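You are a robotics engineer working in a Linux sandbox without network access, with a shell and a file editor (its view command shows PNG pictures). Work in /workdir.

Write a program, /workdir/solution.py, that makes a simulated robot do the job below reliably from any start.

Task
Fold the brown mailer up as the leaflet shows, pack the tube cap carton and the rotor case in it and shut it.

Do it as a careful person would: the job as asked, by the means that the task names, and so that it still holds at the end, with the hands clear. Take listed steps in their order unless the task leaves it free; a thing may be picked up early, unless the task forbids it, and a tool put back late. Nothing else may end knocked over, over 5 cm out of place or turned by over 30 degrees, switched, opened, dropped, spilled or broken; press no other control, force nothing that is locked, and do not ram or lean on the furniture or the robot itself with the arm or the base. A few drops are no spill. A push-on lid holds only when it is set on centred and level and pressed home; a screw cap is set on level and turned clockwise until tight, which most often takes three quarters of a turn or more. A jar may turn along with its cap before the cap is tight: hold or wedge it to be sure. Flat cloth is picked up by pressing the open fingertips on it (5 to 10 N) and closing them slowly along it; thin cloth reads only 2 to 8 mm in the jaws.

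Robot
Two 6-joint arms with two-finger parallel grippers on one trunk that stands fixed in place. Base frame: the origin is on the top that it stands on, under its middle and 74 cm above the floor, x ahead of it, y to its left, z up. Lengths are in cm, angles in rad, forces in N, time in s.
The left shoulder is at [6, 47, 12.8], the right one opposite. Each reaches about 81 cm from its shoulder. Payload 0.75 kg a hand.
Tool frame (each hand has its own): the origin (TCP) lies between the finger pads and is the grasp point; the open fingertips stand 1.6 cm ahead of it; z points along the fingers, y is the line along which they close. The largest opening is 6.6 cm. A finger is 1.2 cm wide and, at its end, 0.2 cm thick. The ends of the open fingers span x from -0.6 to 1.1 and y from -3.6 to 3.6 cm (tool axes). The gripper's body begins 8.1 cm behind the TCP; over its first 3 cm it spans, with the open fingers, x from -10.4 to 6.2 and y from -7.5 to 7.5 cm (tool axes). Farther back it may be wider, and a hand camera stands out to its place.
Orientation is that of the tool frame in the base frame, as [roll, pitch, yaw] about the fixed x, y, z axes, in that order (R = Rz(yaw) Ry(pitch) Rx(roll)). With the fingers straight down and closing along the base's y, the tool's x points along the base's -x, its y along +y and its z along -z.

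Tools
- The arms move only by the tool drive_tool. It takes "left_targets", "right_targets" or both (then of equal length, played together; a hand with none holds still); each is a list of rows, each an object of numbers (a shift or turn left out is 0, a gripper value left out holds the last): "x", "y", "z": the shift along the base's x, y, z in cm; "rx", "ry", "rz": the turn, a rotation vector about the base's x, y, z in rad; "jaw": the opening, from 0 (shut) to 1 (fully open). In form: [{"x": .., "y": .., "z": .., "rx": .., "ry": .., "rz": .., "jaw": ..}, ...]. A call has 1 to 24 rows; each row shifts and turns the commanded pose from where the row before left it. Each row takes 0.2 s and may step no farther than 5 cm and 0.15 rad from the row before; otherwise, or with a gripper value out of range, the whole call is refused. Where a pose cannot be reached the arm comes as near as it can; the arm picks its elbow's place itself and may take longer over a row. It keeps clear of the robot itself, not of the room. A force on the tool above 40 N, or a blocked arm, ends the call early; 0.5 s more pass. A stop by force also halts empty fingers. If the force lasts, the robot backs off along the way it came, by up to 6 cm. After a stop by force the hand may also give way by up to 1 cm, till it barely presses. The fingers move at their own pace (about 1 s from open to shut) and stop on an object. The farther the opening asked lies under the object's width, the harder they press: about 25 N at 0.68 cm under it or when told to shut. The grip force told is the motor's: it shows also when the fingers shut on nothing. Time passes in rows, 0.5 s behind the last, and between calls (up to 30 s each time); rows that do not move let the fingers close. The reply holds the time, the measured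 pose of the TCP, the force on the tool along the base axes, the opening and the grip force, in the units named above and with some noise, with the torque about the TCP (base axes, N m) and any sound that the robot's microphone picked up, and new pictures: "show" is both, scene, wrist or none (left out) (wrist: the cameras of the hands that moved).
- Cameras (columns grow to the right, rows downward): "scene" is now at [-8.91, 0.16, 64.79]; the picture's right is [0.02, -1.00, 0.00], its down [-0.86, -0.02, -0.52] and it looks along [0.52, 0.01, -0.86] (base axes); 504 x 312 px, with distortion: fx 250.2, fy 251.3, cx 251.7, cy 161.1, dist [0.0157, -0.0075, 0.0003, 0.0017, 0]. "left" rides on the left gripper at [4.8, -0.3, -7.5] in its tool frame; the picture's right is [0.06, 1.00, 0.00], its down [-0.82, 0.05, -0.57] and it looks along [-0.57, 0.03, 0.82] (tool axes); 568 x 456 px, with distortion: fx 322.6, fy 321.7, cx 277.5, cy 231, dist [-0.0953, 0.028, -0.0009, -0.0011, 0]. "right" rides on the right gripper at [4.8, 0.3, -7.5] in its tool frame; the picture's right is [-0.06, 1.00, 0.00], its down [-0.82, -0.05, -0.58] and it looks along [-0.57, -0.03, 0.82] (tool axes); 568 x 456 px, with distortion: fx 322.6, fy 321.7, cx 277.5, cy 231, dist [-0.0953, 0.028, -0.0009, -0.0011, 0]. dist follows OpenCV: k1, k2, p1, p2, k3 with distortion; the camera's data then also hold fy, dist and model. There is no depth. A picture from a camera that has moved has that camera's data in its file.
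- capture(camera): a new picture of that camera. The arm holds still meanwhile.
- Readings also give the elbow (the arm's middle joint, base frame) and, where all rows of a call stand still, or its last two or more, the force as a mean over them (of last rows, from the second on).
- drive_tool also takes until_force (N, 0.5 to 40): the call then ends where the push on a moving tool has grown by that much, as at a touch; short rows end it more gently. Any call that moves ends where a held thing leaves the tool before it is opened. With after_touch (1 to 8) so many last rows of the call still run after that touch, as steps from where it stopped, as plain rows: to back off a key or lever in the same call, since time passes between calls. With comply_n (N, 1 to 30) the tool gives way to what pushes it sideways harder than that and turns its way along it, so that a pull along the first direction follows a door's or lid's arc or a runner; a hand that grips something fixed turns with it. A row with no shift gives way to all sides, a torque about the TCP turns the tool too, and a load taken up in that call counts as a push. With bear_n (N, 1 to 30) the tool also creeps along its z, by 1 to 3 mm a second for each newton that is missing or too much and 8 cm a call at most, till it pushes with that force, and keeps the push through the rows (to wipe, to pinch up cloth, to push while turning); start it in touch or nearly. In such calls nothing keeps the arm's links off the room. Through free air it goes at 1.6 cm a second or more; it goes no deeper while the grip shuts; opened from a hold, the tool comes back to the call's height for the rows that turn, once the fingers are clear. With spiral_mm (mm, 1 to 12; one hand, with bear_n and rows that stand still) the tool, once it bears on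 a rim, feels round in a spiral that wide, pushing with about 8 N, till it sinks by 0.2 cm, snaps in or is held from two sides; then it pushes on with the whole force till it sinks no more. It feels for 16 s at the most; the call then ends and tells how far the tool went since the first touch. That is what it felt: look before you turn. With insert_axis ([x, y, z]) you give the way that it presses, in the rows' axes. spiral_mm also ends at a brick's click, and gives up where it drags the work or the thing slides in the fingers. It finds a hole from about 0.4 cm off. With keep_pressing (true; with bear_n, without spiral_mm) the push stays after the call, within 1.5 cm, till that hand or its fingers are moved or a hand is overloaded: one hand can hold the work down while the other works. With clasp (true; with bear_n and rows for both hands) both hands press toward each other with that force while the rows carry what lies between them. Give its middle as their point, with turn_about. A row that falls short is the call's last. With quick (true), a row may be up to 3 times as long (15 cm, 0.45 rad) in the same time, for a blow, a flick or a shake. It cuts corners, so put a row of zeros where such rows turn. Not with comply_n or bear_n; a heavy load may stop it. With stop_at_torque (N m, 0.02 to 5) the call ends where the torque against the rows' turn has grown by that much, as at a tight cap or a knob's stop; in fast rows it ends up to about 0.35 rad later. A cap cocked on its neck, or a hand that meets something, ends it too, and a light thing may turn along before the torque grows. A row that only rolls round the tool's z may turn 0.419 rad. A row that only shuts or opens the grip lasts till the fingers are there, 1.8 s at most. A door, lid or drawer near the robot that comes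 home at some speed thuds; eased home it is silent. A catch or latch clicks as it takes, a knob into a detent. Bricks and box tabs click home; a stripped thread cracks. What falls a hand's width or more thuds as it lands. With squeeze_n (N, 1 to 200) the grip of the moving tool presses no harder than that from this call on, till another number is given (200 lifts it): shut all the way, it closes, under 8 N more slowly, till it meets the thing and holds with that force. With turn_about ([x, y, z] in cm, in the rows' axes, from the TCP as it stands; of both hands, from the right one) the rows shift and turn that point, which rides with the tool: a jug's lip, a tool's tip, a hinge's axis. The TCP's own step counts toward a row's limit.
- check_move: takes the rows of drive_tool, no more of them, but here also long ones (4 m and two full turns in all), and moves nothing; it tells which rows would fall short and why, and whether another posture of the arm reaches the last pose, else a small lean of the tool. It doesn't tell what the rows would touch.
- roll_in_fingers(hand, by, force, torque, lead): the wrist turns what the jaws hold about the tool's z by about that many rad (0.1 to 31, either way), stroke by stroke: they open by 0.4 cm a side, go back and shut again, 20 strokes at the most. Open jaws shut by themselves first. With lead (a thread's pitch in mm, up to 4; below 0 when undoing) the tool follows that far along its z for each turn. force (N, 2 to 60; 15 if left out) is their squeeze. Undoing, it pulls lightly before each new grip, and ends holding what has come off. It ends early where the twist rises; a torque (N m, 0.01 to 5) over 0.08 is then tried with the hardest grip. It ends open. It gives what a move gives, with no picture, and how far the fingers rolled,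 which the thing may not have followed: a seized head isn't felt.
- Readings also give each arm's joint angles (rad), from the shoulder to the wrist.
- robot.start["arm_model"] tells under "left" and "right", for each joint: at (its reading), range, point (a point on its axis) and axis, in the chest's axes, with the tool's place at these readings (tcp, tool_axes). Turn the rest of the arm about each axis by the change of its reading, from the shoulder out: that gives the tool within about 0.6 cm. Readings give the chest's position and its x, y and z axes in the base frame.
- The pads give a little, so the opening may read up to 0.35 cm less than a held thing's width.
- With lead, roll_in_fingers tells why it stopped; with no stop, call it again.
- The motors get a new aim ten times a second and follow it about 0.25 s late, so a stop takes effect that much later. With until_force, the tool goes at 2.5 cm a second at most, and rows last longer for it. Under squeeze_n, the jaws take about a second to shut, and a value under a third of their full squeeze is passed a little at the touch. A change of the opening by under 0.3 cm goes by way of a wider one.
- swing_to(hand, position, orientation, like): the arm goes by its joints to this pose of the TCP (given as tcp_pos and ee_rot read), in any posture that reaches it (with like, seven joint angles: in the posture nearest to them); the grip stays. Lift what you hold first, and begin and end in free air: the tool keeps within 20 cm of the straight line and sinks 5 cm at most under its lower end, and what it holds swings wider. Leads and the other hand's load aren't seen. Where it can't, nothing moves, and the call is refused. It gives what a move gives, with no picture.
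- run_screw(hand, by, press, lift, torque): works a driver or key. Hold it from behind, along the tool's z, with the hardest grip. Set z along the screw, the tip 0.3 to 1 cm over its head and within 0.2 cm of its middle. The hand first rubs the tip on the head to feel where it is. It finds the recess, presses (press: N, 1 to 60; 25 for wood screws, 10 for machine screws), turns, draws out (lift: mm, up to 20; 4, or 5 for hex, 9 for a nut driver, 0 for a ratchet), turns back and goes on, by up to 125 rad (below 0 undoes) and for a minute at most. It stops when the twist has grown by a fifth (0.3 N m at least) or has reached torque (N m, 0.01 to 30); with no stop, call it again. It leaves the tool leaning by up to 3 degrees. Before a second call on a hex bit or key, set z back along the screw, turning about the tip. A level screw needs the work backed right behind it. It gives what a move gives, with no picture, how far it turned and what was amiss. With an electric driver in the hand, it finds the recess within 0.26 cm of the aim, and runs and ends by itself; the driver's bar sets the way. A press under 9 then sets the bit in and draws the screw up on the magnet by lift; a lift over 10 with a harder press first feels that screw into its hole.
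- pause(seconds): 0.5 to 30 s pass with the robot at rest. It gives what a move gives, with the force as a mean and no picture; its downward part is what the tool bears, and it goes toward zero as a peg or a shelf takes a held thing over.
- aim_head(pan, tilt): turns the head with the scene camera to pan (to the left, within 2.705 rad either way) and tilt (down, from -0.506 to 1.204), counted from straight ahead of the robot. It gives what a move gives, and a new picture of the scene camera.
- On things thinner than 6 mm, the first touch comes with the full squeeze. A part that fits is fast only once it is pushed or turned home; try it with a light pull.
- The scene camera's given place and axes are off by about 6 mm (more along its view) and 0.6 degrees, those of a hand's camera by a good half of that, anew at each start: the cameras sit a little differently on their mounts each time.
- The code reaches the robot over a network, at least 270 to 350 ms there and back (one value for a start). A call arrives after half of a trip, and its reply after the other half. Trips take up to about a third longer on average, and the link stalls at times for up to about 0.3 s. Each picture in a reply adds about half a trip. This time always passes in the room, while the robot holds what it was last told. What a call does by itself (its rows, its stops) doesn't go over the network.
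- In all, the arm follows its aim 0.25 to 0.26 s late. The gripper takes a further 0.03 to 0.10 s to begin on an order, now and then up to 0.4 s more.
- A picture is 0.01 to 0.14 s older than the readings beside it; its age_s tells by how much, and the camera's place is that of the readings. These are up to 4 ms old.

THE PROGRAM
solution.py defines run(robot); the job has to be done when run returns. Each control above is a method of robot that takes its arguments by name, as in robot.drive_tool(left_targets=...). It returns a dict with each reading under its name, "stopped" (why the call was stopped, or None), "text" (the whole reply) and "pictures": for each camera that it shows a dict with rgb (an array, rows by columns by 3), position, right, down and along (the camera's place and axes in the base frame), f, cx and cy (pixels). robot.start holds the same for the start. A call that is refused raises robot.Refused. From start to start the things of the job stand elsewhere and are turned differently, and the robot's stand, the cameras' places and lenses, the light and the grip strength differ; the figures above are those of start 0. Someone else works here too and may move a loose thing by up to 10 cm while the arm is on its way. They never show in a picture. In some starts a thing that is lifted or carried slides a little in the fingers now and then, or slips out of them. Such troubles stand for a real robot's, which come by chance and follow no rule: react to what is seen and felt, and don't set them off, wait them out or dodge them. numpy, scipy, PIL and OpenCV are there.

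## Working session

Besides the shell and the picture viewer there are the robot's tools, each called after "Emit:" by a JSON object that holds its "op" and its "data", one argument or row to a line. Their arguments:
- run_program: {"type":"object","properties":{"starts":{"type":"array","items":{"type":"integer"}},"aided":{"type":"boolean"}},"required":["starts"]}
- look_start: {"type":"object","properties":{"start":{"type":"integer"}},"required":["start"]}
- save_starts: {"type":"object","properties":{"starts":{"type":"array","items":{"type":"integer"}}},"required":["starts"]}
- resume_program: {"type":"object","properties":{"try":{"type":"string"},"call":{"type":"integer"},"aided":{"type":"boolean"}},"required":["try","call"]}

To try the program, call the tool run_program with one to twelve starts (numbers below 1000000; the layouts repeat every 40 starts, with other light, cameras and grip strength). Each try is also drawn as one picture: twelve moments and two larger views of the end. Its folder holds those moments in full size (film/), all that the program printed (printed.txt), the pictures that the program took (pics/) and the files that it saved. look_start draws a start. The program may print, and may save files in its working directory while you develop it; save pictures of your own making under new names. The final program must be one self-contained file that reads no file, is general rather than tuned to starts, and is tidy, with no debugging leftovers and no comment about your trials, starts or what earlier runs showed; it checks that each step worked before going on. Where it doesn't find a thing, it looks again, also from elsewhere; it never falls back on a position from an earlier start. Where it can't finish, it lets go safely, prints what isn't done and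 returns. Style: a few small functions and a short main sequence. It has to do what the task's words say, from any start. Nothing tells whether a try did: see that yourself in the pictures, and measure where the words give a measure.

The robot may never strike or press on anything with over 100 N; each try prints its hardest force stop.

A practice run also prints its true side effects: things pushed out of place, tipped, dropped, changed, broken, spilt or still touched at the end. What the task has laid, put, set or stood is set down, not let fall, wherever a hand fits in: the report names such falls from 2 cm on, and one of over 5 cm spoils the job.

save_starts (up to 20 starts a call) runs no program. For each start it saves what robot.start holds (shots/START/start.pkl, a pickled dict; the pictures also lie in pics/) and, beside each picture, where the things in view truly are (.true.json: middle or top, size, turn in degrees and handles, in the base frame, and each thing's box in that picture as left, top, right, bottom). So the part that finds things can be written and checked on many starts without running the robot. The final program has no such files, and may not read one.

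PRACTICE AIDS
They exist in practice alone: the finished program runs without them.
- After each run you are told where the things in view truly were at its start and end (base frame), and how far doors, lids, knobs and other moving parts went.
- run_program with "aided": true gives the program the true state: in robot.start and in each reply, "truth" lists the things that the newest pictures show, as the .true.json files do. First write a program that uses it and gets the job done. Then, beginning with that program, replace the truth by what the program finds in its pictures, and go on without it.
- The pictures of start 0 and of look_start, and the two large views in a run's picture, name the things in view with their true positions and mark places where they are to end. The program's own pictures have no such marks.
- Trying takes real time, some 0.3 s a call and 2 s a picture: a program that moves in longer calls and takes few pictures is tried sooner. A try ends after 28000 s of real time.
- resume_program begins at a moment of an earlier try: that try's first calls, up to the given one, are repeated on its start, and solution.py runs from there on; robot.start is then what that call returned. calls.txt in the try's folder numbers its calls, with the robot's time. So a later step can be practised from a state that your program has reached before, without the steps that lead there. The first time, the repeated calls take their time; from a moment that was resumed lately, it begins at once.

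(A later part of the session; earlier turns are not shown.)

Emit:
{"op": "run_program", "data": {
  "starts": [145,120,115,116,117,118,119,112,114,121,123,124]
}}

```text
start 145: the program ran to its end; ended at 1133 s after 361 calls; force stops 0; side effects: none; picture: runs/090_start145/film.png
truly, at the start (base frame, cm): brown mailer middle [23.4, 3.7, 0.2], turned 76.0 degrees; tube cap carton middle [1.4, 23.2, 0.9], turned -107.0 degrees; brown mailer inside top [23.0, 3.8, 0.3], turned 76.0 degrees; rotor case middle [4.2, -16.1, 0.9], turned -4.0 degrees; brown mailer left front ear middle [28.7, -8.1, 0.2], turned to -0.0 degrees (shut 90.0, open 0.0); brown mailer front wall middle [31.2, 1.8, 0.2], turned to 0.0 degrees (shut 90.0, open 0.0); brown mailer left outer wall middle [20.7, -7.3, 0.2], turned to -0.0 degrees (shut 90.0, open 0.0); brown mailer left wall top middle [20.0, -10.5, 0.2], turned to -0.0 degrees (shut 90.0, open 0.0); brown mailer right front ear middle [33.5, 11.8, 0.2], turned to -0.0 degrees (shut 90.0, open 0.0); brown mailer left inner wall middle [19.2, -13.6, 0.2], turned to -0.0 degrees (shut 90.0, open 0.0); brown mailer left back ear middle [13.3, -4.4, 0.2], turned to 0.0 degrees (shut 90.0, open 0.0); brown mailer right outer wall middle [26.0, 14.7, 0.2], turned to -0.0 degrees (shut 90.0, open 0.0); brown mailer back wall middle [15.5, 5.6, 0.2], turned to -0.0 degrees (shut 90.0, open 0.0); brown mailer right inner wall middle [27.6, 21.0, 0.2], turned to -0.0 degrees (shut 90.0, open 0.0); brown mailer right wall top middle [26.8, 17.9, 0.2], turned to -0.0 degrees (shut 90.0, open 0.0); brown mailer right back ear middle [18.1, 15.5, 0.2], turned to 0.0 degrees (shut 90.0, open 0.0)
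truly, at the end (base frame, cm): brown mailer left wall top middle [24.8, -8.7, 6.1], turned to 89.5 degrees (shut 90.0, open 0.0); brown mailer right wall top middle [25.3, 7.3, 6.0], turned to 94.9 degrees (shut 90.0, open 0.0); brown mailer left outer wall middle [24.8, -9.0, 3.1], turned to 89.5 degrees (shut 90.0, open 0.0); brown mailer left lid wing middle [24.7, -7.8, 3.7], turned to 92.3 degrees (shut 90.0, open 0.0); brown mailer left inner wall middle [24.8, -8.3, 3.2], turned to 89.8 degrees (shut 90.0, open 0.0); brown mailer right outer wall middle [25.3, 7.7, 3.1], turned to 89.6 degrees (shut 90.0, open 0.0); brown mailer right lid wing middle [25.2, 6.5, 3.7], turned to 89.5 degrees (shut 90.0, open 0.0); brown mailer right inner wall middle [25.3, 6.9, 3.1], turned to 84.4 degrees (shut 90.0, open 0.0); brown mailer lid middle [25.0, -0.7, 5.8], turned to 91.3 degrees (shut 90.0, open 0.0); brown mailer front wall middle [30.2, -0.9, 3.1], turned to 89.1 degrees (shut 90.0, open 0.0); brown mailer tuck flap middle [29.9, -0.9, 3.0], turned to 88.3 degrees (shut 90.0, open 0.0); brown mailer back wall middle [20.0, -0.5, 3.1], turned to 91.3 degrees (shut 90.0, open 0.0)
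truly, parts that move: brown mailer left front ear turns from 90 (shut) to 0 (open) degrees: -0 at the start, -0.9 to 145.9 on the way, 89.4 at the end; brown mailer front wall turns from 90 (shut) to 0 (open) degrees: 0 at the start, 0 to 125 on the way, 89.1 at the end; brown mailer left outer wall turns from 90 (shut) to 0 (open) degrees: -0 at the start, -2.1 to 90.4 on the way, 89.5 at the end; brown mailer left wall top turns from 90 (shut) to 0 (open) degrees: -0 at the start, -2.9 to 98.4 on the way, 89.5 at the end; brown mailer right front ear turns from 90 (shut) to 0 (open) degrees: -0 at the start, -1.1 to 145.4 on the way, 89.4 at the end; brown mailer left inner wall turns from 90 (shut) to 0 (open) degrees: -0 at the start, -0 to 109.6 on the way, 89.8 at the end; brown mailer left back ear turns from 90 (shut) to 0 (open) degrees: 0 at the start, -4.8 to 140.1 on the way, 89.5 at the end; brown mailer right outer wall turns from 90 (shut) to 0 (open) degrees: -0 at the start, -0.2 to 90.4 on the way, 89.6 at the end
crease_inner_wall (left): the right hand missed its grip.
crease_front_wall (right): it did not take.
The mailer is folded, packed and shut.

start 120: the program ran to its end; ended at 1030 s after 331 calls; force stops 0; side effects: none; picture: runs/090_start120/film.png
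truly, at the start (base frame, cm): brown mailer middle [15.8, 2.7, 0.2], turned 126.0 degrees; tube cap carton middle [18.4, 31.3, 0.9], turned 28.0 degrees; brown mailer inside top [15.5, 2.5, 0.3], turned 126.0 degrees; rotor case middle [13.3, -26.3, 0.9], turned -7.0 degrees; brown mailer left front ear middle [28.2, -0.9, 0.2], turned to -0.0 degrees (shut 90.0, open 0.0); brown mailer left inner wall middle [26.2, -11.6, 0.2], turned to -0.0 degrees (shut 90.0, open 0.0); brown mailer left wall top middle [24.4, -9.1, 0.2], turned to -0.0 degrees (shut 90.0, open 0.0); brown mailer left outer wall middle [22.4, -6.4, 0.2], turned to -0.0 degrees (shut 90.0, open 0.0); brown mailer front wall middle [22.3, 7.5, 0.2], turned to 0.0 degrees (shut 90.0, open 0.0); brown mailer left back ear middle [15.4, -10.2, 0.2], turned to 0.0 degrees (shut 90.0, open 0.0); brown mailer back wall middle [9.2, -2.0, 0.2], turned to -0.0 degrees (shut 90.0, open 0.0); brown mailer left lid wing middle [8.3, -14.3, 0.2], turned to 0.0 degrees (shut 90.0, open 0.0); brown mailer right front ear middle [16.2, 15.7, 0.2], turned to -0.0 degrees (shut 90.0, open 0.0); brown mailer right outer wall middle [9.1, 11.9, 0.2], turned to -0.0 degrees (shut 90.0, open 0.0); brown mailer lid middle [2.8, -6.7, 0.2], turned to -0.0 degrees (shut 90.0, open 0.0); brown mailer right back ear middle [3.3, 6.4, 0.2], turned to 0.0 degrees (shut 90.0, open 0.0)
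truly, at the end (base frame, cm): brown mailer left wall top middle [26.2, -8.9, 6.1], turned to 88.7 degrees (shut 90.0, open 0.0); brown mailer right wall top middle [26.2, 7.1, 6.0], turned to 95.0 degrees (shut 90.0, open 0.0); brown mailer left outer wall middle [26.2, -9.2, 3.1], turned to 89.5 degrees (shut 90.0, open 0.0); brown mailer left lid wing middle [26.1, -8.0, 3.7], turned to 91.4 degrees (shut 90.0, open 0.0); brown mailer left inner wall middle [26.2, -8.5, 3.2], turned to 90.6 degrees (shut 90.0, open 0.0); brown mailer right outer wall middle [26.2, 7.5, 3.1], turned to 89.5 degrees (shut 90.0, open 0.0); brown mailer right lid wing middle [26.1, 6.3, 3.7], turned to 89.6 degrees (shut 90.0, open 0.0); brown mailer right inner wall middle [26.2, 6.8, 3.1], turned to 84.3 degrees (shut 90.0, open 0.0); brown mailer lid middle [26.2, -0.9, 5.8], turned to 91.3 degrees (shut 90.0, open 0.0); brown mailer front wall middle [31.4, -0.9, 3.1], turned to 89.1 degrees (shut 90.0, open 0.0); brown mailer tuck flap middle [31.1, -0.9, 3.0], turned to 88.2 degrees (shut 90.0, open 0.0); brown mailer back wall middle [21.1, -0.9, 3.1], turned to 91.3 degrees (shut 90.0, open 0.0)
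truly, parts that move: brown mailer left front ear turns from 90 (shut) to 0 (open) degrees: -0 at the start, -2.6 to 143.5 on the way, 89.4 at the end; brown mailer left inner wall turns from 90 (shut) to 0 (open) degrees: -0 at the start, -0 to 110.3 on the way, 90.6 at the end; brown mailer left wall top turns from 90 (shut) to 0 (open) degrees: -0 at the start, -1.7 to 97.4 on the way, 88.7 at the end; brown mailer left outer wall turns from 90 (shut) to 0 (open) degrees: -0 at the start, -0.9 to 90.4 on the way, 89.5 at the end; brown mailer front wall turns from 90 (shut) to 0 (open) degrees: 0 at the start, 0 to 122.4 on the way, 89.1 at the end; brown mailer left back ear turns from 90 (shut) to 0 (open) degrees: 0 at the start, -5.1 to 144.8 on the way, 89.4 at the end; brown mailer back wall turns from 90 (shut) to 0 (open) degrees: -0 at the start, -0.1 to 91.3 on the way, 91.3 at the end; brown mailer left lid wing turns from 90 (shut) to 0 (open) degrees: 0 at the start, 0 to 167.9 on the way, 91.4 at the end
The mailer is folded, packed and shut.

start 115: the program ran to its end; ended at 1197 s after 378 calls; force stops 0; side effects: none; picture: runs/090_start115/film.png
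truly, at the start (base frame, cm): brown mailer middle [14.5, 2.4, 0.2], turned 112.0 degrees; tube cap carton middle [18.9, 39.1, 0.9], turned -10.0 degrees; brown mailer inside top [14.1, 2.2, 0.3], turned 112.0 degrees; rotor case middle [8.4, -27.0, 0.9], turned -113.0 degrees; brown mailer left front ear middle [25.8, -4.1, 0.2], turned to -0.0 degrees (shut 90.0, open 0.0); brown mailer left wall top middle [20.0, -11.1, 0.2], turned to -0.0 degrees (shut 90.0, open 0.0); brown mailer front wall middle [22.0, 5.4, 0.2], turned to 0.0 degrees (shut 90.0, open 0.0); brown mailer left outer wall middle [18.8, -8.1, 0.2], turned to -0.0 degrees (shut 90.0, open 0.0); brown mailer left inner wall middle [21.3, -14.1, 0.2], turned to -0.0 degrees (shut 90.0, open 0.0); brown mailer left back ear middle [11.0, -10.1, 0.2], turned to 0.0 degrees (shut 90.0, open 0.0); brown mailer right front ear middle [18.0, 14.9, 0.2], turned to -0.0 degrees (shut 90.0, open 0.0); brown mailer back wall middle [7.0, -0.7, 0.2], turned to -0.0 degrees (shut 90.0, open 0.0); brown mailer right outer wall middle [10.2, 12.8, 0.2], turned to -0.0 degrees (shut 90.0, open 0.0); brown mailer left lid wing middle [3.2, -12.4, 0.2], turned to 0.0 degrees (shut 90.0, open 0.0); brown mailer right wall top middle [9.0, 15.9, 0.2], turned to -0.0 degrees (shut 90.0, open 0.0); brown mailer right back ear middle [3.2, 8.8, 0.2], turned to 0.0 degrees (shut 90.0, open 0.0)
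truly, at the end (base frame, cm): brown mailer middle [26.0, 0.4, 0.2], turned 91.0 degrees; tube cap carton middle [26.6, 9.9, 2.4], turned 1.0 degrees; brown mailer inside top [25.6, 0.4, 0.3], turned 91.0 degrees; rotor case middle [8.4, -27.0, 0.9], turned -113.0 degrees; brown mailer left lid wing middle [20.4, -6.9, 11.5], turned to 90.7 degrees (shut 90.0, open 0.0); brown mailer right lid wing middle [20.0, 7.5, 11.5], turned to 90.9 degrees (shut 90.0, open 0.0); brown mailer left wall top middle [26.2, -7.6, 6.1], turned to 88.9 degrees (shut 90.0, open 0.0); brown mailer right wall top middle [25.8, 8.5, 6.1], turned to 90.8 degrees (shut 90.0, open 0.0); brown mailer tuck flap middle [17.2, 0.2, 17.0], turned to 59.8 degrees (shut 90.0, open 0.0); brown mailer left outer wall middle [26.2, -7.9, 3.1], turned to 89.5 degrees (shut 90.0, open 0.0); brown mailer left front ear middle [29.1, -7.5, 3.0], turned to 89.4 degrees (shut 90.0, open 0.0); brown mailer right outer wall middle [25.7, 8.8, 3.1], turned to 89.5 degrees (shut 90.0, open 0.0); brown mailer right front ear middle [28.6, 8.5, 3.0], turned to 89.4 degrees (shut 90.0, open 0.0); brown mailer left inner wall middle [26.2, -7.2, 3.2], turned to 90.4 degrees (shut 90.0, open 0.0); brown mailer right inner wall middle [25.8, 8.1, 3.2], turned to 88.5 degrees (shut 90.0, open 0.0); brown mailer left back ear middle [23.3, -7.6, 3.0], turned to 89.4 degrees (shut 90.0, open 0.0)
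truly, parts that move: brown mailer left front ear turns from 90 (shut) to 0 (open) degrees: -0 at the start, -1.1 to 144.9 on the way, 89.4 at the end; brown mailer left wall top turns from 90 (shut) to 0 (open) degrees: -0 at the start, -3.1 to 96.9 on the way, 88.9 at the end; brown mailer front wall turns from 90 (shut) to 0 (open) degrees: 0 at the start, 0 to 124 on the way, 90.2 at the end; brown mailer left outer wall turns from 90 (shut) to 0 (open) degrees: -0 at the start, -1.6 to 90.5 on the way, 89.5 at the end; brown mailer left inner wall turns from 90 (shut) to 0 (open) degrees: -0 at the start, -0 to 103.1 on the way, 90.4 at the end; brown mailer left back ear turns from 90 (shut) to 0 (open) degrees: 0 at the start, -5.1 to 145.6 on the way, 89.4 at the end; brown mailer right front ear turns from 90 (shut) to 0 (open) degrees: -0 at the start, -1.9 to 146.3 on the way, 89.4 at the end; brown mailer back wall turns from 90 (shut) to 0 (open) degrees: -0 at the start, -0.1 to 91.3 on the way, 89.6 at the end
pack (carton): stopped in row 15 (left hand): the held thing left the tool; the commanded pose is now the measured one.
pack (carton): the carton was not found.
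pack (carton): the carton is not where it was.
pack (carton): the carton was not found.
pack (carton): the carton was not found.
pack (carton): the carton was not found.
pack (carton): the carton was not found.
pack (carton): the carton was not found.
pack (carton): the carton was not found.
pack (carton): the carton was not found.
Stopped: pack (carton) keeps failing. Not done: pack (carton), pack (case), shut_lid (right)

start 116: the program ran to its end; ended at 1229 s after 388 calls; force stops 0; side effects: tube cap carton was let fall 3 cm into its place; picture: runs/090_start116/film.png
truly, at the start (base frame, cm): brown mailer middle [16.3, -9.4, 0.2], turned 105.0 degrees; tube cap carton middle [0.0, 23.3, 0.9], turned -102.0 degrees; brown mailer inside top [15.9, -9.5, 0.3], turned 105.0 degrees; rotor case middle [7.6, -31.3, 0.9], turned 63.0 degrees; brown mailer left inner wall middle [21.0, -26.6, 0.2], turned to -0.0 degrees (shut 90.0, open 0.0); brown mailer left wall top middle [20.2, -23.5, 0.2], turned to -0.0 degrees (shut 90.0, open 0.0); brown mailer left outer wall middle [19.3, -20.3, 0.2], turned to -0.0 degrees (shut 90.0, open 0.0); brown mailer left front ear middle [26.7, -17.2, 0.2], turned to -0.0 degrees (shut 90.0, open 0.0); brown mailer left back ear middle [11.3, -21.4, 0.2], turned to 0.0 degrees (shut 90.0, open 0.0); brown mailer front wall middle [24.1, -7.3, 0.2], turned to 0.0 degrees (shut 90.0, open 0.0); brown mailer left lid wing middle [3.3, -22.7, 0.2], turned to 0.0 degrees (shut 90.0, open 0.0)
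truly, at the end (base frame, cm): brown mailer middle [26.0, 0.0, 0.2], turned 90.0 degrees; tube cap carton middle [26.7, 9.4, 2.4], turned 0.0 degrees; brown mailer inside top [25.6, 0.0, 0.3], turned 90.0 degrees; rotor case middle [7.6, -31.3, 0.9], turned 63.0 degrees; brown mailer right lid wing middle [20.0, 7.1, 11.5], turned to 90.4 degrees (shut 90.0, open 0.0); brown mailer left lid wing middle [20.0, -7.2, 11.5], turned to 91.6 degrees (shut 90.0, open 0.0); brown mailer right wall top middle [25.9, 8.0, 6.0], turned to 92.2 degrees (shut 90.0, open 0.0); brown mailer left wall top middle [26.0, -8.1, 6.1], turned to 87.5 degrees (shut 90.0, open 0.0); brown mailer tuck flap middle [16.8, -0.1, 16.9], turned to 58.2 degrees (shut 90.0, open 0.0); brown mailer right outer wall middle [25.9, 8.3, 3.1], turned to 89.5 degrees (shut 90.0, open 0.0); brown mailer right front ear middle [28.8, 8.0, 2.9], turned to 89.4 degrees (shut 90.0, open 0.0); brown mailer right inner wall middle [25.9, 7.6, 3.2], turned to 87.1 degrees (shut 90.0, open 0.0); brown mailer right back ear middle [23.0, 8.0, 3.0], turned to 89.4 degrees (shut 90.0, open 0.0); brown mailer left outer wall middle [26.0, -8.4, 3.1], turned to 89.5 degrees (shut 90.0, open 0.0); brown mailer left front ear middle [28.9, -8.0, 2.9], turned to 89.4 degrees (shut 90.0, open 0.0); brown mailer left inner wall middle [26.0, -7.7, 3.2], turned to 91.8 degrees (shut 90.0, open 0.0)
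truly, parts that move: brown mailer left inner wall turns from 90 (shut) to 0 (open) degrees: -0 at the start, -0 to 107.6 on the way, 91.8 at the end; brown mailer left wall top turns from 90 (shut) to 0 (open) degrees: -0 at the start, -1.9 to 97.1 on the way, 87.5 at the end; brown mailer left outer wall turns from 90 (shut) to 0 (open) degrees: -0 at the start, -0.5 to 90.5 on the way, 89.5 at the end; brown mailer left front ear turns from 90 (shut) to 0 (open) degrees: -0 at the start, -0 to 145.7 on the way, 89.4 at the end; brown mailer left back ear turns from 90 (shut) to 0 (open) degrees: 0 at the start, -4.7 to 140.2 on the way, 89.4 at the end; brown mailer front wall turns from 90 (shut) to 0 (open) degrees: 0 at the start, 0 to 123.5 on the way, 90.4 at the end; brown mailer left lid wing turns from 90 (shut) to 0 (open) degrees: 0 at the start, -11.8 to 172 on the way, 91.6 at the end; brown mailer right front ear turns from 90 (shut) to 0 (open) degrees: -0 at the start, -1.3 to 146.1 on the way, 89.4 at the end
pack (carton): stopped in row 16 (left hand): the held thing left the tool; the commanded pose is now the measured one.
pack (carton): the carton is not where it was.
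pack (carton): the carton was not found.
pack (carton): the carton is not where it was.
pack (carton): the carton was not found.
pack (carton): the carton was not found.
pack (carton): the carton was not found.
pack (carton): the carton is not where it was.
pack (carton): the carton was not found.
pack (carton): the carton was not found.
Stopped: pack (carton) keeps failing. Not done: pack (carton), pack (case), shut_lid (right)

start 117: the program ran to its end; ended at 1010 s after 331 calls; force stops 0; side effects: none; picture: runs/090_start117/film.png
truly, at the start (base frame, cm): brown mailer middle [22.7, 2.4, 0.2], turned 95.0 degrees; tube cap carton middle [18.8, 30.3, 0.9], turned 23.0 degrees; brown mailer inside top [22.3, 2.3, 0.3], turned 95.0 degrees; rotor case middle [18.2, -29.6, 0.9], turned 30.0 degrees; brown mailer right front ear middle [29.7, 13.3, 0.2], turned to -0.0 degrees (shut 90.0, open 0.0); brown mailer left outer wall middle [23.7, -8.9, 0.2], turned to -0.0 degrees (shut 90.0, open 0.0); brown mailer left wall top middle [24.0, -12.2, 0.2], turned to -0.0 degrees (shut 90.0, open 0.0); brown mailer left front ear middle [31.6, -7.1, 0.2], turned to -0.0 degrees (shut 90.0, open 0.0); brown mailer left inner wall middle [24.3, -15.3, 0.2], turned to -0.0 degrees (shut 90.0, open 0.0); brown mailer right outer wall middle [21.7, 13.6, 0.2], turned to -0.0 degrees (shut 90.0, open 0.0); brown mailer right wall top middle [21.4, 16.9, 0.2], turned to -0.0 degrees (shut 90.0, open 0.0); brown mailer left back ear middle [15.7, -8.6, 0.2], turned to 0.0 degrees (shut 90.0, open 0.0); brown mailer right inner wall middle [21.1, 20.1, 0.2], turned to -0.0 degrees (shut 90.0, open 0.0); brown mailer front wall middle [30.7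, 3.1, 0.2], turned to 0.0 degrees (shut 90.0, open 0.0); brown mailer back wall middle [14.6, 1.6, 0.2], turned to -0.0 degrees (shut 90.0, open 0.0); brown mailer right back ear middle [13.8, 11.8, 0.2], turned to 0.0 degrees (shut 90.0, open 0.0)
truly, at the end (base frame, cm): brown mailer right wall top middle [25.5, 8.2, 6.0], turned to 94.9 degrees (shut 90.0, open 0.0); brown mailer left wall top middle [24.3, -7.8, 6.1], turned to 88.7 degrees (shut 90.0, open 0.0); brown mailer right outer wall middle [25.5, 8.5, 3.1], turned to 89.6 degrees (shut 90.0, open 0.0); brown mailer left outer wall middle [24.2, -8.2, 3.1], turned to 89.5 degrees (shut 90.0, open 0.0); brown mailer right lid wing middle [25.3, 7.4, 3.7], turned to 89.4 degrees (shut 90.0, open 0.0); brown mailer right inner wall middle [25.4, 7.8, 3.1], turned to 84.4 degrees (shut 90.0, open 0.0); brown mailer left lid wing middle [24.2, -7.0, 3.7], turned to 90.0 degrees (shut 90.0, open 0.0); brown mailer left inner wall middle [24.3, -7.5, 3.2], turned to 90.6 degrees (shut 90.0, open 0.0); brown mailer lid middle [24.8, 0.2, 5.8], turned to 91.3 degrees (shut 90.0, open 0.0); brown mailer front wall middle [30.0, -0.2, 3.1], turned to 89.1 degrees (shut 90.0, open 0.0); brown mailer tuck flap middle [29.7, -0.2, 3.0], turned to 88.3 degrees (shut 90.0, open 0.0); brown mailer back wall middle [19.8, 0.5, 3.1], turned to 91.3 degrees (shut 90.0, open 0.0)
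truly, parts that move: brown mailer right front ear turns from 90 (shut) to 0 (open) degrees: -0 at the start, -2.8 to 145.5 on the way, 89.6 at the end; brown mailer left outer wall turns from 90 (shut) to 0 (open) degrees: -0 at the start, -1.4 to 90.4 on the way, 89.5 at the end; brown mailer left wall top turns from 90 (shut) to 0 (open) degrees: -0 at the start, -2.6 to 96.3 on the way, 88.7 at the end; brown mailer left front ear turns from 90 (shut) to 0 (open) degrees: -0 at the start, -0.9 to 143 on the way, 89.4 at the end; brown mailer left inner wall turns from 90 (shut) to 0 (open) degrees: -0 at the start, -0 to 110 on the way, 90.6 at the end; brown mailer right outer wall turns from 90 (shut) to 0 (open) degrees: -0 at the start, -0.2 to 90.4 on the way, 89.6 at the end; brown mailer right wall top turns from 90 (shut) to 0 (open) degrees: -0 at the start, -2.3 to 99.2 on the way, 94.9 at the end; brown mailer left back ear turns from 90 (shut) to 0 (open) degrees: 0 at the start, -5.1 to 144.8 on the way, 89.4 at the end
The mailer is folded, packed and shut.

start 118: the program ran to its end; ended at 1039 s after 335 calls; force stops 0; side effects: none; picture: runs/090_start118/film.png
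truly, at the start (base frame, cm): brown mailer middle [15.1, -7.2, 0.2], turned 108.0 degrees; tube cap carton middle [22.7, 28.2, 0.9], turned -54.0 degrees; brown mailer inside top [14.7, -7.3, 0.3], turned 108.0 degrees; rotor case middle [24.4, -39.2, 0.9], turned -67.0 degrees; brown mailer front wall middle [22.8, -4.7, 0.2], turned to 0.0 degrees (shut 90.0, open 0.0); brown mailer right front ear middle [19.5, 5.0, 0.2], turned to -0.0 degrees (shut 90.0, open 0.0); brown mailer left front ear middle [25.8, -14.5, 0.2], turned to -0.0 degrees (shut 90.0, open 0.0); brown mailer left inner wall middle [20.6, -24.1, 0.2], turned to -0.0 degrees (shut 90.0, open 0.0); brown mailer right outer wall middle [11.6, 3.6, 0.2], turned to -0.0 degrees (shut 90.0, open 0.0); brown mailer right wall top middle [10.6, 6.7, 0.2], turned to -0.0 degrees (shut 90.0, open 0.0); brown mailer left wall top middle [19.6, -21.1, 0.2], turned to -0.0 degrees (shut 90.0, open 0.0); brown mailer right inner wall middle [9.6, 9.7, 0.2], turned to -0.0 degrees (shut 90.0, open 0.0); brown mailer left outer wall middle [18.6, -17.9, 0.2], turned to -0.0 degrees (shut 90.0, open 0.0); brown mailer back wall middle [7.4, -9.7, 0.2], turned to -0.0 degrees (shut 90.0, open 0.0); brown mailer right back ear middle [4.4, 0.1, 0.2], turned to 0.0 degrees (shut 90.0, open 0.0); brown mailer left back ear middle [10.7, -19.4, 0.2], turned to 0.0 degrees (shut 90.0, open 0.0)
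truly, at the end (base frame, cm): brown mailer left wall top middle [25.5, -8.4, 6.1], turned to 88.9 degrees (shut 90.0, open 0.0); brown mailer right wall top middle [26.2, 7.7, 6.0], turned to 94.9 degrees (shut 90.0, open 0.0); brown mailer left outer wall middle [25.5, -8.7, 3.1], turned to 89.5 degrees (shut 90.0, open 0.0); brown mailer right outer wall middle [26.2, 8.0, 3.1], turned to 89.6 degrees (shut 90.0, open 0.0); brown mailer left lid wing middle [25.4, -7.5, 3.7], turned to 91.7 degrees (shut 90.0, open 0.0); brown mailer left inner wall middle [25.5, -8.0, 3.2], turned to 90.4 degrees (shut 90.0, open 0.0); brown mailer right lid wing middle [26.1, 6.8, 3.7], turned to 90.1 degrees (shut 90.0, open 0.0); brown mailer right inner wall middle [26.2, 7.3, 3.1], turned to 84.3 degrees (shut 90.0, open 0.0); brown mailer lid middle [25.8, -0.3, 5.8], turned to 91.3 degrees (shut 90.0, open 0.0); brown mailer front wall middle [31.0, -0.6, 3.1], turned to 89.1 degrees (shut 90.0, open 0.0); brown mailer tuck flap middle [30.7, -0.6, 3.0], turned to 88.2 degrees (shut 90.0, open 0.0); brown mailer back wall middle [20.8, -0.1, 3.1], turned to 91.3 degrees (shut 90.0, open 0.0)
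truly, parts that move: brown mailer front wall turns from 90 (shut) to 0 (open) degrees: 0 at the start, 0 to 121.3 on the way, 89.1 at the end; brown mailer right front ear turns from 90 (shut) to 0 (open) degrees: -0 at the start, -1.5 to 144.8 on the way, 89.7 at the end; brown mailer left front ear turns from 90 (shut) to 0 (open) degrees: -0 at the start, -1.2 to 146.1 on the way, 89.4 at the end; brown mailer left inner wall turns from 90 (shut) to 0 (open) degrees: -0 at the start, -0 to 109.6 on the way, 90.4 at the end; brown mailer right outer wall turns from 90 (shut) to 0 (open) degrees: -0 at the start, -0.2 to 90.5 on the way, 89.6 at the end; brown mailer right wall top turns from 90 (shut) to 0 (open) degrees: -0 at the start, -1.5 to 98.7 on the way, 94.9 at the end; brown mailer left wall top turns from 90 (shut) to 0 (open) degrees: -0 at the start, -1.7 to 100.2 on the way, 88.9 at the end; brown mailer right inner wall turns from 90 (shut) to 0 (open) degrees: -0 at the start, -0 to 103.3 on the way, 84.3 at the end
The mailer is folded, packed and shut.

start 119: the program ran to its end; ended at 998 s after 316 calls; force stops 0; side effects: none; picture: runs/090_start119/film.png
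truly, at the start (base frame, cm): brown mailer middle [16.6, -3.5, 0.2], turned 121.0 degrees; tube cap carton middle [19.4, 28.0, 0.9], turned 27.0 degrees; brown mailer inside top [16.3, -3.7, 0.3], turned 121.0 degrees; rotor case middle [15.0, -29.4, 0.9], turned -67.0 degrees; brown mailer left inner wall middle [25.9, -18.7, 0.2], turned to -0.0 degrees (shut 90.0, open 0.0); brown mailer front wall middle [23.5, 0.7, 0.2], turned to 0.0 degrees (shut 90.0, open 0.0); brown mailer right front ear middle [18.1, 9.4, 0.2], turned to -0.0 degrees (shut 90.0, open 0.0); brown mailer left wall top middle [24.2, -16.0, 0.2], turned to -0.0 degrees (shut 90.0, open 0.0); brown mailer left outer wall middle [22.5, -13.2, 0.2], turned to -0.0 degrees (shut 90.0, open 0.0); brown mailer left front ear middle [28.8, -8.1, 0.2], turned to -0.0 degrees (shut 90.0, open 0.0); brown mailer left back ear middle [15.2, -16.4, 0.2], turned to 0.0 degrees (shut 90.0, open 0.0); brown mailer right outer wall middle [10.8, 6.1, 0.2], turned to -0.0 degrees (shut 90.0, open 0.0); brown mailer right wall top middle [9.1, 9.0, 0.2], turned to -0.0 degrees (shut 90.0, open 0.0); brown mailer right inner wall middle [7.4, 11.7, 0.2], turned to -0.0 degrees (shut 90.0, open 0.0); brown mailer left lid wing middle [7.8, -19.8, 0.2], turned to 0.0 degrees (shut 90.0, open 0.0); brown mailer back wall middle [9.7, -7.7, 0.2], turned to -0.0 degrees (shut 90.0, open 0.0)
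truly, at the end (base frame, cm): brown mailer left wall top middle [26.5, -9.1, 6.1], turned to 86.6 degrees (shut 90.0, open 0.0); brown mailer right wall top middle [26.7, 7.0, 6.0], turned to 95.0 degrees (shut 90.0, open 0.0); brown mailer left outer wall middle [26.5, -9.4, 3.1], turned to 89.5 degrees (shut 90.0, open 0.0); brown mailer left lid wing middle [26.4, -8.2, 3.7], turned to 90.9 degrees (shut 90.0, open 0.0); brown mailer left inner wall middle [26.5, -8.7, 3.2], turned to 92.7 degrees (shut 90.0, open 0.0); brown mailer right outer wall middle [26.7, 7.3, 3.1], turned to 89.6 degrees (shut 90.0, open 0.0); brown mailer right lid wing middle [26.5, 6.1, 3.7], turned to 91.7 degrees (shut 90.0, open 0.0); brown mailer right inner wall middle [26.7, 6.6, 3.1], turned to 84.3 degrees (shut 90.0, open 0.0); brown mailer lid middle [26.5, -1.1, 5.8], turned to 91.7 degrees (shut 90.0, open 0.0); brown mailer front wall middle [31.8, -1.1, 3.1], turned to 89.6 degrees (shut 90.0, open 0.0); brown mailer back wall middle [21.5, -1.0, 3.1], turned to 90.9 degrees (shut 90.0, open 0.0)
truly, parts that move: brown mailer left inner wall turns from 90 (shut) to 0 (open) degrees: -0 at the start, -0 to 109.7 on the way, 92.7 at the end; brown mailer front wall turns from 90 (shut) to 0 (open) degrees: 0 at the start, 0 to 121.8 on the way, 89.6 at the end; brown mailer right front ear turns from 90 (shut) to 0 (open) degrees: -0 at the start, -2 to 145.8 on the way, 89.5 at the end; brown mailer left wall top turns from 90 (shut) to 0 (open) degrees: -0 at the start, -1.1 to 98.9 on the way, 86.6 at the end; brown mailer left outer wall turns from 90 (shut) to 0 (open) degrees: -0 at the start, -0.3 to 90.4 on the way, 89.5 at the end; brown mailer left front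 ear turns from 90 (shut) to 0 (open) degrees: -0 at the start, -0 to 145.3 on the way, 89.4 at the end; brown mailer left back ear turns from 90 (shut) to 0 (open) degrees: 0 at the start, -4.9 to 145.1 on the way, 89.4 at the end; brown mailer right outer wall turns from 90 (shut) to 0 (open) degrees: -0 at the start, -0.2 to 90.4 on the way, 89.6 at the end
The mailer is folded, packed and shut.

start 112: the program ran to its end; ended at 1058 s after 338 calls; force stops 0; side effects: none; picture: runs/090_start112/film.png
truly, at the start (base frame, cm): brown mailer middle [16.1, 1.9, 0.2], turned 64.0 degrees; tube cap carton middle [17.7, 32.0, 0.9], turned 79.0 degrees; brown mailer inside top [15.8, 2.1, 0.3], turned 64.0 degrees; rotor case middle [20.7, -35.1, 0.9], turned -106.0 degrees; brown mailer right front ear middle [27.7, 7.7, 0.2], turned to -0.0 degrees (shut 90.0, open 0.0); brown mailer front wall middle [23.4, -1.6, 0.2], turned to 0.0 degrees (shut 90.0, open 0.0); brown mailer left front ear middle [18.8, -10.8, 0.2], turned to -0.0 degrees (shut 90.0, open 0.0); brown mailer right inner wall middle [23.9, 17.9, 0.2], turned to -0.0 degrees (shut 90.0, open 0.0); brown mailer right wall top middle [22.5, 15.1, 0.2], turned to -0.0 degrees (shut 90.0, open 0.0); brown mailer right outer wall middle [21.1, 12.1, 0.2], turned to -0.0 degrees (shut 90.0, open 0.0); brown mailer left outer wall middle [11.2, -8.2, 0.2], turned to -0.0 degrees (shut 90.0, open 0.0); brown mailer right back ear middle [13.4, 14.6, 0.2], turned to 0.0 degrees (shut 90.0, open 0.0); brown mailer left wall top middle [9.8, -11.2, 0.2], turned to -0.0 degrees (shut 90.0, open 0.0); brown mailer left inner wall middle [8.4, -14.1, 0.2], turned to -0.0 degrees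 (shut 90.0, open 0.0); brown mailer back wall middle [8.8, 5.5, 0.2], turned to -0.0 degrees (shut 90.0, open 0.0); brown mailer right lid wing middle [5.7, 17.4, 0.2], turned to 0.0 degrees (shut 90.0, open 0.0)
truly, at the end (base frame, cm): brown mailer left wall top middle [25.9, -9.2, 6.1], turned to 84.5 degrees (shut 90.0, open 0.0); brown mailer right wall top middle [27.1, 6.8, 6.1], turned to 90.6 degrees (shut 90.0, open 0.0); brown mailer left outer wall middle [25.9, -9.6, 3.1], turned to 89.5 degrees (shut 90.0, open 0.0); brown mailer left lid wing middle [25.8, -8.4, 3.7], turned to 89.8 degrees (shut 90.0, open 0.0); brown mailer left inner wall middle [25.9, -8.9, 3.3], turned to 94.8 degrees (shut 90.0, open 0.0); brown mailer right outer wall middle [27.1, 7.1, 3.1], turned to 89.5 degrees (shut 90.0, open 0.0); brown mailer right inner wall middle [27.1, 6.4, 3.2], turned to 88.7 degrees (shut 90.0, open 0.0); brown mailer right lid wing middle [26.9, 5.8, 3.7], turned to 94.0 degrees (shut 90.0, open 0.0); brown mailer lid middle [26.5, -1.2, 5.8], turned to 91.4 degrees (shut 90.0, open 0.0); brown mailer front wall middle [31.7, -1.6, 3.1], turned to 89.1 degrees (shut 90.0, open 0.0); brown mailer tuck flap middle [31.4, -1.6, 3.0], turned to 88.2 degrees (shut 90.0, open 0.0); brown mailer back wall middle [21.4, -0.9, 3.1], turned to 91.2 degrees (shut 90.0, open 0.0)
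truly, parts that move: brown mailer right front ear turns from 90 (shut) to 0 (open) degrees: -0 at the start, -4.1 to 145.7 on the way, 89.7 at the end; brown mailer front wall turns from 90 (shut) to 0 (open) degrees: 0 at the start, 0 to 122.2 on the way, 89.1 at the end; brown mailer left front ear turns from 90 (shut) to 0 (open) degrees: -0 at the start, -0.2 to 143.8 on the way, 89.4 at the end; brown mailer right inner wall turns from 90 (shut) to 0 (open) degrees: -0 at the start, -0 to 108.9 on the way, 88.7 at the end; brown mailer right wall top turns from 90 (shut) to 0 (open) degrees: -0 at the start, -1.9 to 98.2 on the way, 90.6 at the end; brown mailer right outer wall turns from 90 (shut) to 0 (open) degrees: -0 at the start, -0.2 to 90.4 on the way, 89.5 at the end; brown mailer left outer wall turns from 90 (shut) to 0 (open) degrees: -0 at the start, -3.3 to 90.4 on the way, 89.5 at the end; brown mailer right back ear turns from 90 (shut) to 0 (open) degrees: 0 at the start, -5.5 to 138.8 on the way, 89.5 at the end
The mailer is folded, packed and shut.

start 114: the program ran to its end; ended at 1049 s after 331 calls; force stops 0; side effects: none; picture: runs/090_start114/film.png
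truly, at the start (base frame, cm): brown mailer middle [18.2, 4.6, 0.2], turned 109.0 degrees; tube cap carton middle [26.4, 34.4, 0.9], turned -163.0 degrees; brown mailer inside top [17.9, 4.5, 0.3], turned 109.0 degrees; rotor case middle [12.7, -32.2, 0.9], turned -144.0 degrees; brown mailer left inner wall middle [24.0, -12.2, 0.2], turned to -0.0 degrees (shut 90.0, open 0.0); brown mailer left front ear middle [29.1, -2.5, 0.2], turned to -0.0 degrees (shut 90.0, open 0.0); brown mailer left wall top middle [23.0, -9.2, 0.2], turned to -0.0 degrees (shut 90.0, open 0.0); brown mailer left outer wall middle [21.9, -6.1, 0.2], turned to -0.0 degrees (shut 90.0, open 0.0); brown mailer right front ear middle [22.5, 16.9, 0.2], turned to -0.0 degrees (shut 90.0, open 0.0); brown mailer left back ear middle [14.0, -7.6, 0.2], turned to 0.0 degrees (shut 90.0, open 0.0); brown mailer front wall middle [25.9, 7.2, 0.2], turned to 0.0 degrees (shut 90.0, open 0.0); brown mailer right wall top middle [13.5, 18.4, 0.2], turned to -0.0 degrees (shut 90.0, open 0.0); brown mailer right inner wall middle [12.5, 21.5, 0.2], turned to -0.0 degrees (shut 90.0, open 0.0); brown mailer right outer wall middle [14.6, 15.3, 0.2], turned to -0.0 degrees (shut 90.0, open 0.0); brown mailer back wall middle [10.6, 2.0, 0.2], turned to -0.0 degrees (shut 90.0, open 0.0); brown mailer left lid wing middle [6.1, -9.4, 0.2], turned to 0.0 degrees (shut 90.0, open 0.0)
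truly, at the end (base frame, cm): brown mailer left wall top middle [24.3, -7.7, 6.1], turned to 83.7 degrees (shut 90.0, open 0.0); brown mailer right wall top middle [25.1, 8.3, 6.0], turned to 95.0 degrees (shut 90.0, open 0.0); brown mailer right outer wall middle [25.1, 8.6, 3.1], turned to 89.5 degrees (shut 90.0, open 0.0); brown mailer left outer wall middle [24.3, -8.1, 3.1], turned to 89.6 degrees (shut 90.0, open 0.0); brown mailer right lid wing middle [24.9, 7.5, 3.7], turned to 89.5 degrees (shut 90.0, open 0.0); brown mailer left lid wing middle [24.3, -6.9, 3.7], turned to 90.1 degrees (shut 90.0, open 0.0); brown mailer left inner wall middle [24.4, -7.4, 3.3], turned to 95.5 degrees (shut 90.0, open 0.0); brown mailer right inner wall middle [25.0, 7.9, 3.1], turned to 84.2 degrees (shut 90.0, open 0.0); brown mailer lid middle [24.7, 0.3, 5.8], turned to 91.3 degrees (shut 90.0, open 0.0); brown mailer front wall middle [29.9, 0.1, 3.1], turned to 89.1 degrees (shut 90.0, open 0.0); brown mailer tuck flap middle [29.6, 0.1, 3.0], turned to 88.2 degrees (shut 90.0, open 0.0); brown mailer back wall middle [19.6, 0.5, 3.1], turned to 91.3 degrees (shut 90.0, open 0.0)
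truly, parts that move: brown mailer left inner wall turns from 90 (shut) to 0 (open) degrees: -0 at the start, -0 to 106.5 on the way, 95.5 at the end; brown mailer left front ear turns from 90 (shut) to 0 (open) degrees: -0 at the start, -0.4 to 143.8 on the way, 89.4 at the end; brown mailer left wall top turns from 90 (shut) to 0 (open) degrees: -0 at the start, -0.9 to 97.9 on the way, 83.7 at the end; brown mailer left outer wall turns from 90 (shut) to 0 (open) degrees: -0 at the start, -0.7 to 90.5 on the way, 89.6 at the end; brown mailer right front ear turns from 90 (shut) to 0 (open) degrees: -0 at the start, -0.2 to 145.4 on the way, 89.5 at the end; brown mailer left back ear turns from 90 (shut) to 0 (open) degrees: 0 at the start, -5.4 to 140.5 on the way, 89.4 at the end; brown mailer front wall turns from 90 (shut) to 0 (open) degrees: 0 at the start, 0 to 120.7 on the way, 89.1 at the end; brown mailer right wall top turns from 90 (shut) to 0 (open) degrees: -0 at the start, -2.7 to 99.4 on the way, 95 at the end
The mailer is folded, packed and shut.

start 121: the program ran to its end; ended at 1028 s after 337 calls; force stops 0; side effects: none; picture: runs/090_start121/film.png
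truly, at the start (base frame, cm): brown mailer middle [18.4, 4.6, 0.2], turned 88.0 degrees; tube cap carton middle [19.8, 34.9, 0.9], turned -60.0 degrees; brown mailer inside top [18.0, 4.6, 0.3], turned 88.0 degrees; rotor case middle [26.2, -25.6, 0.9], turned -13.0 degrees; brown mailer left front ear middle [26.0, -5.9, 0.2], turned to -0.0 degrees (shut 90.0, open 0.0); brown mailer front wall middle [26.5, 4.3, 0.2], turned to 0.0 degrees (shut 90.0, open 0.0); brown mailer left outer wall middle [18.0, -6.7, 0.2], turned to -0.0 degrees (shut 90.0, open 0.0); brown mailer left wall top middle [17.9, -10.0, 0.2], turned to -0.0 degrees (shut 90.0, open 0.0); brown mailer left inner wall middle [17.8, -13.1, 0.2], turned to -0.0 degrees (shut 90.0, open 0.0); brown mailer right front ear middle [26.7, 14.6, 0.2], turned to -0.0 degrees (shut 90.0, open 0.0); brown mailer left back ear middle [10.1, -5.3, 0.2], turned to 0.0 degrees (shut 90.0, open 0.0); brown mailer right outer wall middle [18.8, 15.9, 0.2], turned to -0.0 degrees (shut 90.0, open 0.0); brown mailer back wall middle [10.3, 4.9, 0.2], turned to -0.0 degrees (shut 90.0, open 0.0); brown mailer right inner wall middle [19.1, 22.4, 0.2], turned to -0.0 degrees (shut 90.0, open 0.0); brown mailer right wall top middle [18.9, 19.2, 0.2], turned to -0.0 degrees (shut 90.0, open 0.0); brown mailer right back ear middle [10.8, 15.1, 0.2], turned to 0.0 degrees (shut 90.0, open 0.0)
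truly, at the end (base frame, cm): brown mailer left wall top middle [25.3, -8.5, 6.1], turned to 88.7 degrees (shut 90.0, open 0.0); brown mailer right wall top middle [25.8, 7.5, 6.0], turned to 95.0 degrees (shut 90.0, open 0.0); brown mailer left outer wall middle [25.3, -8.8, 3.1], turned to 89.5 degrees (shut 90.0, open 0.0); brown mailer left lid wing middle [25.2, -7.6, 3.7], turned to 91.7 degrees (shut 90.0, open 0.0); brown mailer left inner wall middle [25.3, -8.1, 3.2], turned to 90.6 degrees (shut 90.0, open 0.0); brown mailer right outer wall middle [25.8, 7.9, 3.1], turned to 89.5 degrees (shut 90.0, open 0.0); brown mailer right lid wing middle [25.6, 6.7, 3.7], turned to 90.3 degrees (shut 90.0, open 0.0); brown mailer right inner wall middle [25.8, 7.2, 3.1], turned to 84.3 degrees (shut 90.0, open 0.0); brown mailer lid middle [25.5, -0.5, 5.8], turned to 91.5 degrees (shut 90.0, open 0.0); brown mailer front wall middle [30.7, -0.6, 3.1], turned to 89.2 degrees (shut 90.0, open 0.0); brown mailer tuck flap middle [30.4, -0.6, 3.0], turned to 88.1 degrees (shut 90.0, open 0.0); brown mailer back wall middle [20.4, -0.3, 3.1], turned to 91.2 degrees (shut 90.0, open 0.0)
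truly, parts that move: brown mailer left front ear turns from 90 (shut) to 0 (open) degrees: -0 at the start, -1.2 to 146.1 on the way, 89.4 at the end; brown mailer front wall turns from 90 (shut) to 0 (open) degrees: 0 at the start, 0 to 121.7 on the way, 89.2 at the end; brown mailer left outer wall turns from 90 (shut) to 0 (open) degrees: -0 at the start, -0.4 to 90.5 on the way, 89.5 at the end; brown mailer left wall top turns from 90 (shut) to 0 (open) degrees: -0 at the start, -1.7 to 96.3 on the way, 88.7 at the end; brown mailer left inner wall turns from 90 (shut) to 0 (open) degrees: -0 at the start, -0 to 110.3 on the way, 90.6 at the end; brown mailer right front ear turns from 90 (shut) to 0 (open) degrees: -0 at the start, -1.3 to 145.4 on the way, 89.4 at the end; brown mailer left back ear turns from 90 (shut) to 0 (open) degrees: 0 at the start, -5.6 to 140.3 on the way, 89.4 at the end; brown mailer right outer wall turns from 90 (shut) to 0 (open) degrees: -0 at the start, -0.2 to 90.4 on the way, 89.5 at the end
pack (case): the right hand missed its grip.
The mailer is folded, packed and shut.

start 123: the program ran to its end; ended at 998 s after 315 calls; force stops 0; side effects: none; picture: runs/090_start123/film.png
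truly, at the start (base frame, cm): brown mailer middle [13.5, -1.0, 0.2], turned 103.0 degrees; tube cap carton middle [11.0, 30.9, 0.9], turned -15.0 degrees; brown mailer inside top [13.1, -1.0, 0.3], turned 103.0 degrees; rotor case middle [3.5, -23.1, 0.9], turned -10.0 degrees; brown mailer left front ear middle [23.5, -9.2, 0.2], turned to -0.0 degrees (shut 90.0, open 0.0); brown mailer front wall middle [21.4, 0.8, 0.2], turned to 0.0 degrees (shut 90.0, open 0.0); brown mailer right front ear middle [19.0, 10.8, 0.2], turned to -0.0 degrees (shut 90.0, open 0.0); brown mailer left outer wall middle [16.0, -12.0, 0.2], turned to -0.0 degrees (shut 90.0, open 0.0); brown mailer left wall top middle [16.7, -15.2, 0.2], turned to -0.0 degrees (shut 90.0, open 0.0); brown mailer left inner wall middle [17.4, -18.3, 0.2], turned to -0.0 degrees (shut 90.0, open 0.0); brown mailer right wall top middle [10.3, 13.3, 0.2], turned to -0.0 degrees (shut 90.0, open 0.0); brown mailer right inner wall middle [9.6, 16.4, 0.2], turned to -0.0 degrees (shut 90.0, open 0.0); brown mailer right outer wall middle [11.0, 10.1, 0.2], turned to -0.0 degrees (shut 90.0, open 0.0); brown mailer left back ear middle [8.0, -12.7, 0.2], turned to 0.0 degrees (shut 90.0, open 0.0); brown mailer back wall middle [5.6, -2.7, 0.2], turned to -0.0 degrees (shut 90.0, open 0.0); brown mailer right back ear middle [3.5, 7.3, 0.2], turned to 0.0 degrees (shut 90.0, open 0.0)
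truly, at the end (base frame, cm): brown mailer left wall top middle [26.4, -8.9, 6.1], turned to 82.4 degrees (shut 90.0, open 0.0); brown mailer right wall top middle [27.0, 7.2, 6.0], turned to 95.0 degrees (shut 90.0, open 0.0); brown mailer left outer wall middle [26.4, -9.2, 3.1], turned to 89.6 degrees (shut 90.0, open 0.0); brown mailer left lid wing middle [26.3, -8.0, 3.7], turned to 90.0 degrees (shut 90.0, open 0.0); brown mailer left inner wall middle [26.4, -8.5, 3.3], turned to 96.9 degrees (shut 90.0, open 0.0); brown mailer right outer wall middle [27.0, 7.5, 3.1], turned to 89.5 degrees (shut 90.0, open 0.0); brown mailer right lid wing middle [26.9, 6.3, 3.7], turned to 91.1 degrees (shut 90.0, open 0.0); brown mailer right inner wall middle [27.0, 6.8, 3.1], turned to 84.3 degrees (shut 90.0, open 0.0); brown mailer lid middle [26.7, -0.9, 5.8], turned to 91.4 degrees (shut 90.0, open 0.0); brown mailer front wall middle [31.9, -1.1, 3.1], turned to 89.1 degrees (shut 90.0, open 0.0); brown mailer tuck flap middle [31.6, -1.0, 3.0], turned to 88.2 degrees (shut 90.0, open 0.0); brown mailer back wall middle [21.6, -0.7, 3.1], turned to 91.3 degrees (shut 90.0, open 0.0)
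truly, parts that move: brown mailer left front ear turns from 90 (shut) to 0 (open) degrees: -0 at the start, -0.2 to 146.5 on the way, 89.4 at the end; brown mailer front wall turns from 90 (shut) to 0 (open) degrees: 0 at the start, 0 to 123 on the way, 89.1 at the end; brown mailer right front ear turns from 90 (shut) to 0 (open) degrees: -0 at the start, -0.5 to 146.1 on the way, 89.5 at the end; brown mailer left outer wall turns from 90 (shut) to 0 (open) degrees: -0 at the start, -1.3 to 90.4 on the way, 89.6 at the end; brown mailer left wall top turns from 90 (shut) to 0 (open) degrees: -0 at the start, -2.4 to 96.8 on the way, 82.4 at the end; brown mailer left inner wall turns from 90 (shut) to 0 (open) degrees: -0 at the start, -0 to 109.1 on the way, 96.9 at the end; brown mailer right wall top turns from 90 (shut) to 0 (open) degrees: -0 at the start, -0.9 to 98.8 on the way, 95 at the end; brown mailer right inner wall turns from 90 (shut) to 0 (open) degrees: -0 at the start, -0 to 98.6 on the way, 84.3 at the end
The mailer is folded, packed and shut.

start 124: the program ran to its end; ended at 1031 s after 332 calls; force stops 0; side effects: none; picture: runs/090_start124/film.png
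truly, at the start (base frame, cm): brown mailer middle [23.6, 5.7, 0.2], turned 69.0 degrees; tube cap carton middle [23.2, 37.9, 0.9], turned 106.0 degrees; brown mailer inside top [23.2, 5.8, 0.3], turned 69.0 degrees; rotor case middle [13.9, -31.7, 0.9], turned 147.0 degrees; brown mailer left front ear middle [27.4, -6.7, 0.2], turned to -0.0 degrees (shut 90.0, open 0.0); brown mailer front wall middle [31.2, 2.8, 0.2], turned to 0.0 degrees (shut 90.0, open 0.0); brown mailer left outer wall middle [19.6, -4.9, 0.2], turned to -0.0 degrees (shut 90.0, open 0.0); brown mailer left wall top middle [18.4, -8.0, 0.2], turned to -0.0 degrees (shut 90.0, open 0.0); brown mailer left inner wall middle [17.3, -11.0, 0.2], turned to -0.0 degrees (shut 90.0, open 0.0); brown mailer right wall top middle [28.8, 19.3, 0.2], turned to -0.0 degrees (shut 90.0, open 0.0); brown mailer right inner wall middle [29.9, 22.3, 0.2], turned to -0.0 degrees (shut 90.0, open 0.0); brown mailer right outer wall middle [27.6, 16.2, 0.2], turned to -0.0 degrees (shut 90.0, open 0.0); brown mailer right back ear middle [19.8, 18.1, 0.2], turned to 0.0 degrees (shut 90.0, open 0.0); brown mailer right front ear middle [34.7, 12.4, 0.2], turned to -0.0 degrees (shut 90.0, open 0.0); brown mailer left back ear middle [12.5, -1.1, 0.2], turned to 0.0 degrees (shut 90.0, open 0.0); brown mailer right lid wing middle [11.9, 20.1, 0.2], turned to 0.0 degrees (shut 90.0, open 0.0)
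truly, at the end (base frame, cm): brown mailer left wall top middle [24.9, -9.2, 6.0], turned to 92.1 degrees (shut 90.0, open 0.0); brown mailer right wall top middle [26.1, 6.8, 6.1], turned to 89.1 degrees (shut 90.0, open 0.0); brown mailer left outer wall middle [24.8, -9.5, 3.1], turned to 89.5 degrees (shut 90.0, open 0.0); brown mailer left lid wing middle [24.8, -8.4, 3.7], turned to 89.1 degrees (shut 90.0, open 0.0); brown mailer left inner wall middle [24.9, -8.8, 3.2], turned to 87.2 degrees (shut 90.0, open 0.0); brown mailer right outer wall middle [26.1, 7.2, 3.1], turned to 89.5 degrees (shut 90.0, open 0.0); brown mailer right lid wing middle [25.9, 6.1, 3.7], turned to 89.2 degrees (shut 90.0, open 0.0); brown mailer right inner wall middle [26.0, 6.5, 3.2], turned to 90.2 degrees (shut 90.0, open 0.0); brown mailer lid middle [25.4, -1.2, 5.8], turned to 91.3 degrees (shut 90.0, open 0.0); brown mailer front wall middle [30.6, -1.5, 3.1], turned to 89.1 degrees (shut 90.0, open 0.0); brown mailer tuck flap middle [30.3, -1.5, 3.0], turned to 88.2 degrees (shut 90.0, open 0.0); brown mailer back wall middle [20.4, -0.8, 3.1], turned to 91.3 degrees (shut 90.0, open 0.0)
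truly, parts that move: brown mailer left front ear turns from 90 (shut) to 0 (open) degrees: -0 at the start, -1.7 to 146.1 on the way, 89.4 at the end; brown mailer front wall turns from 90 (shut) to 0 (open) degrees: 0 at the start, 0 to 124.7 on the way, 89.1 at the end; brown mailer left outer wall turns from 90 (shut) to 0 (open) degrees: -0 at the start, -0.3 to 90.4 on the way, 89.5 at the end; brown mailer left wall top turns from 90 (shut) to 0 (open) degrees: -0 at the start, -3.3 to 103.2 on the way, 92.1 at the end; brown mailer left inner wall turns from 90 (shut) to 0 (open) degrees: -0 at the start, -0 to 109.9 on the way, 87.2 at the end; brown mailer right wall top turns from 90 (shut) to 0 (open) degrees: -0 at the start, -1.3 to 98 on the way, 89.1 at the end; brown mailer right inner wall turns from 90 (shut) to 0 (open) degrees: -0 at the start, -0 to 110.9 on the way, 90.2 at the end; brown mailer right outer wall turns from 90 (shut) to 0 (open) degrees: -0 at the start, -0.2 to 90.5 on the way, 89.5 at the end
The mailer is folded, packed and shut.
```

```bash
cd /workdir && ls runs/090_start115 runs/090_start115/pics | head -30; grep -n "left the tool" -B12 -A6 runs/090_start115/calls.txt | cut -c1-220; tail -5 runs/090_start115/calls.txt | cut -c1-200
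```

```text
runs/090_start115:
calls.txt
film
film.png
pics
printed.txt
solution.py

runs/090_start115/pics:
000_left.json
000_left.png
000_right.json
000_right.png
000_scene.json
000_scene.png
001_scene.json
001_scene.png
004_left.json
004_left.png
004_right.json
004_right.png
004_scene.json
004_scene.png
005_left.json
005_left.png
005_right.json
005_right.png
005_scene.json
005_scene.png
006_left.json
374 1184.1 s drive_tool
375 1189.7 s drive_tool
376 1192.0 s drive_tool
377 1194.8 s drive_tool
378 1196.8 s drive_tool
```

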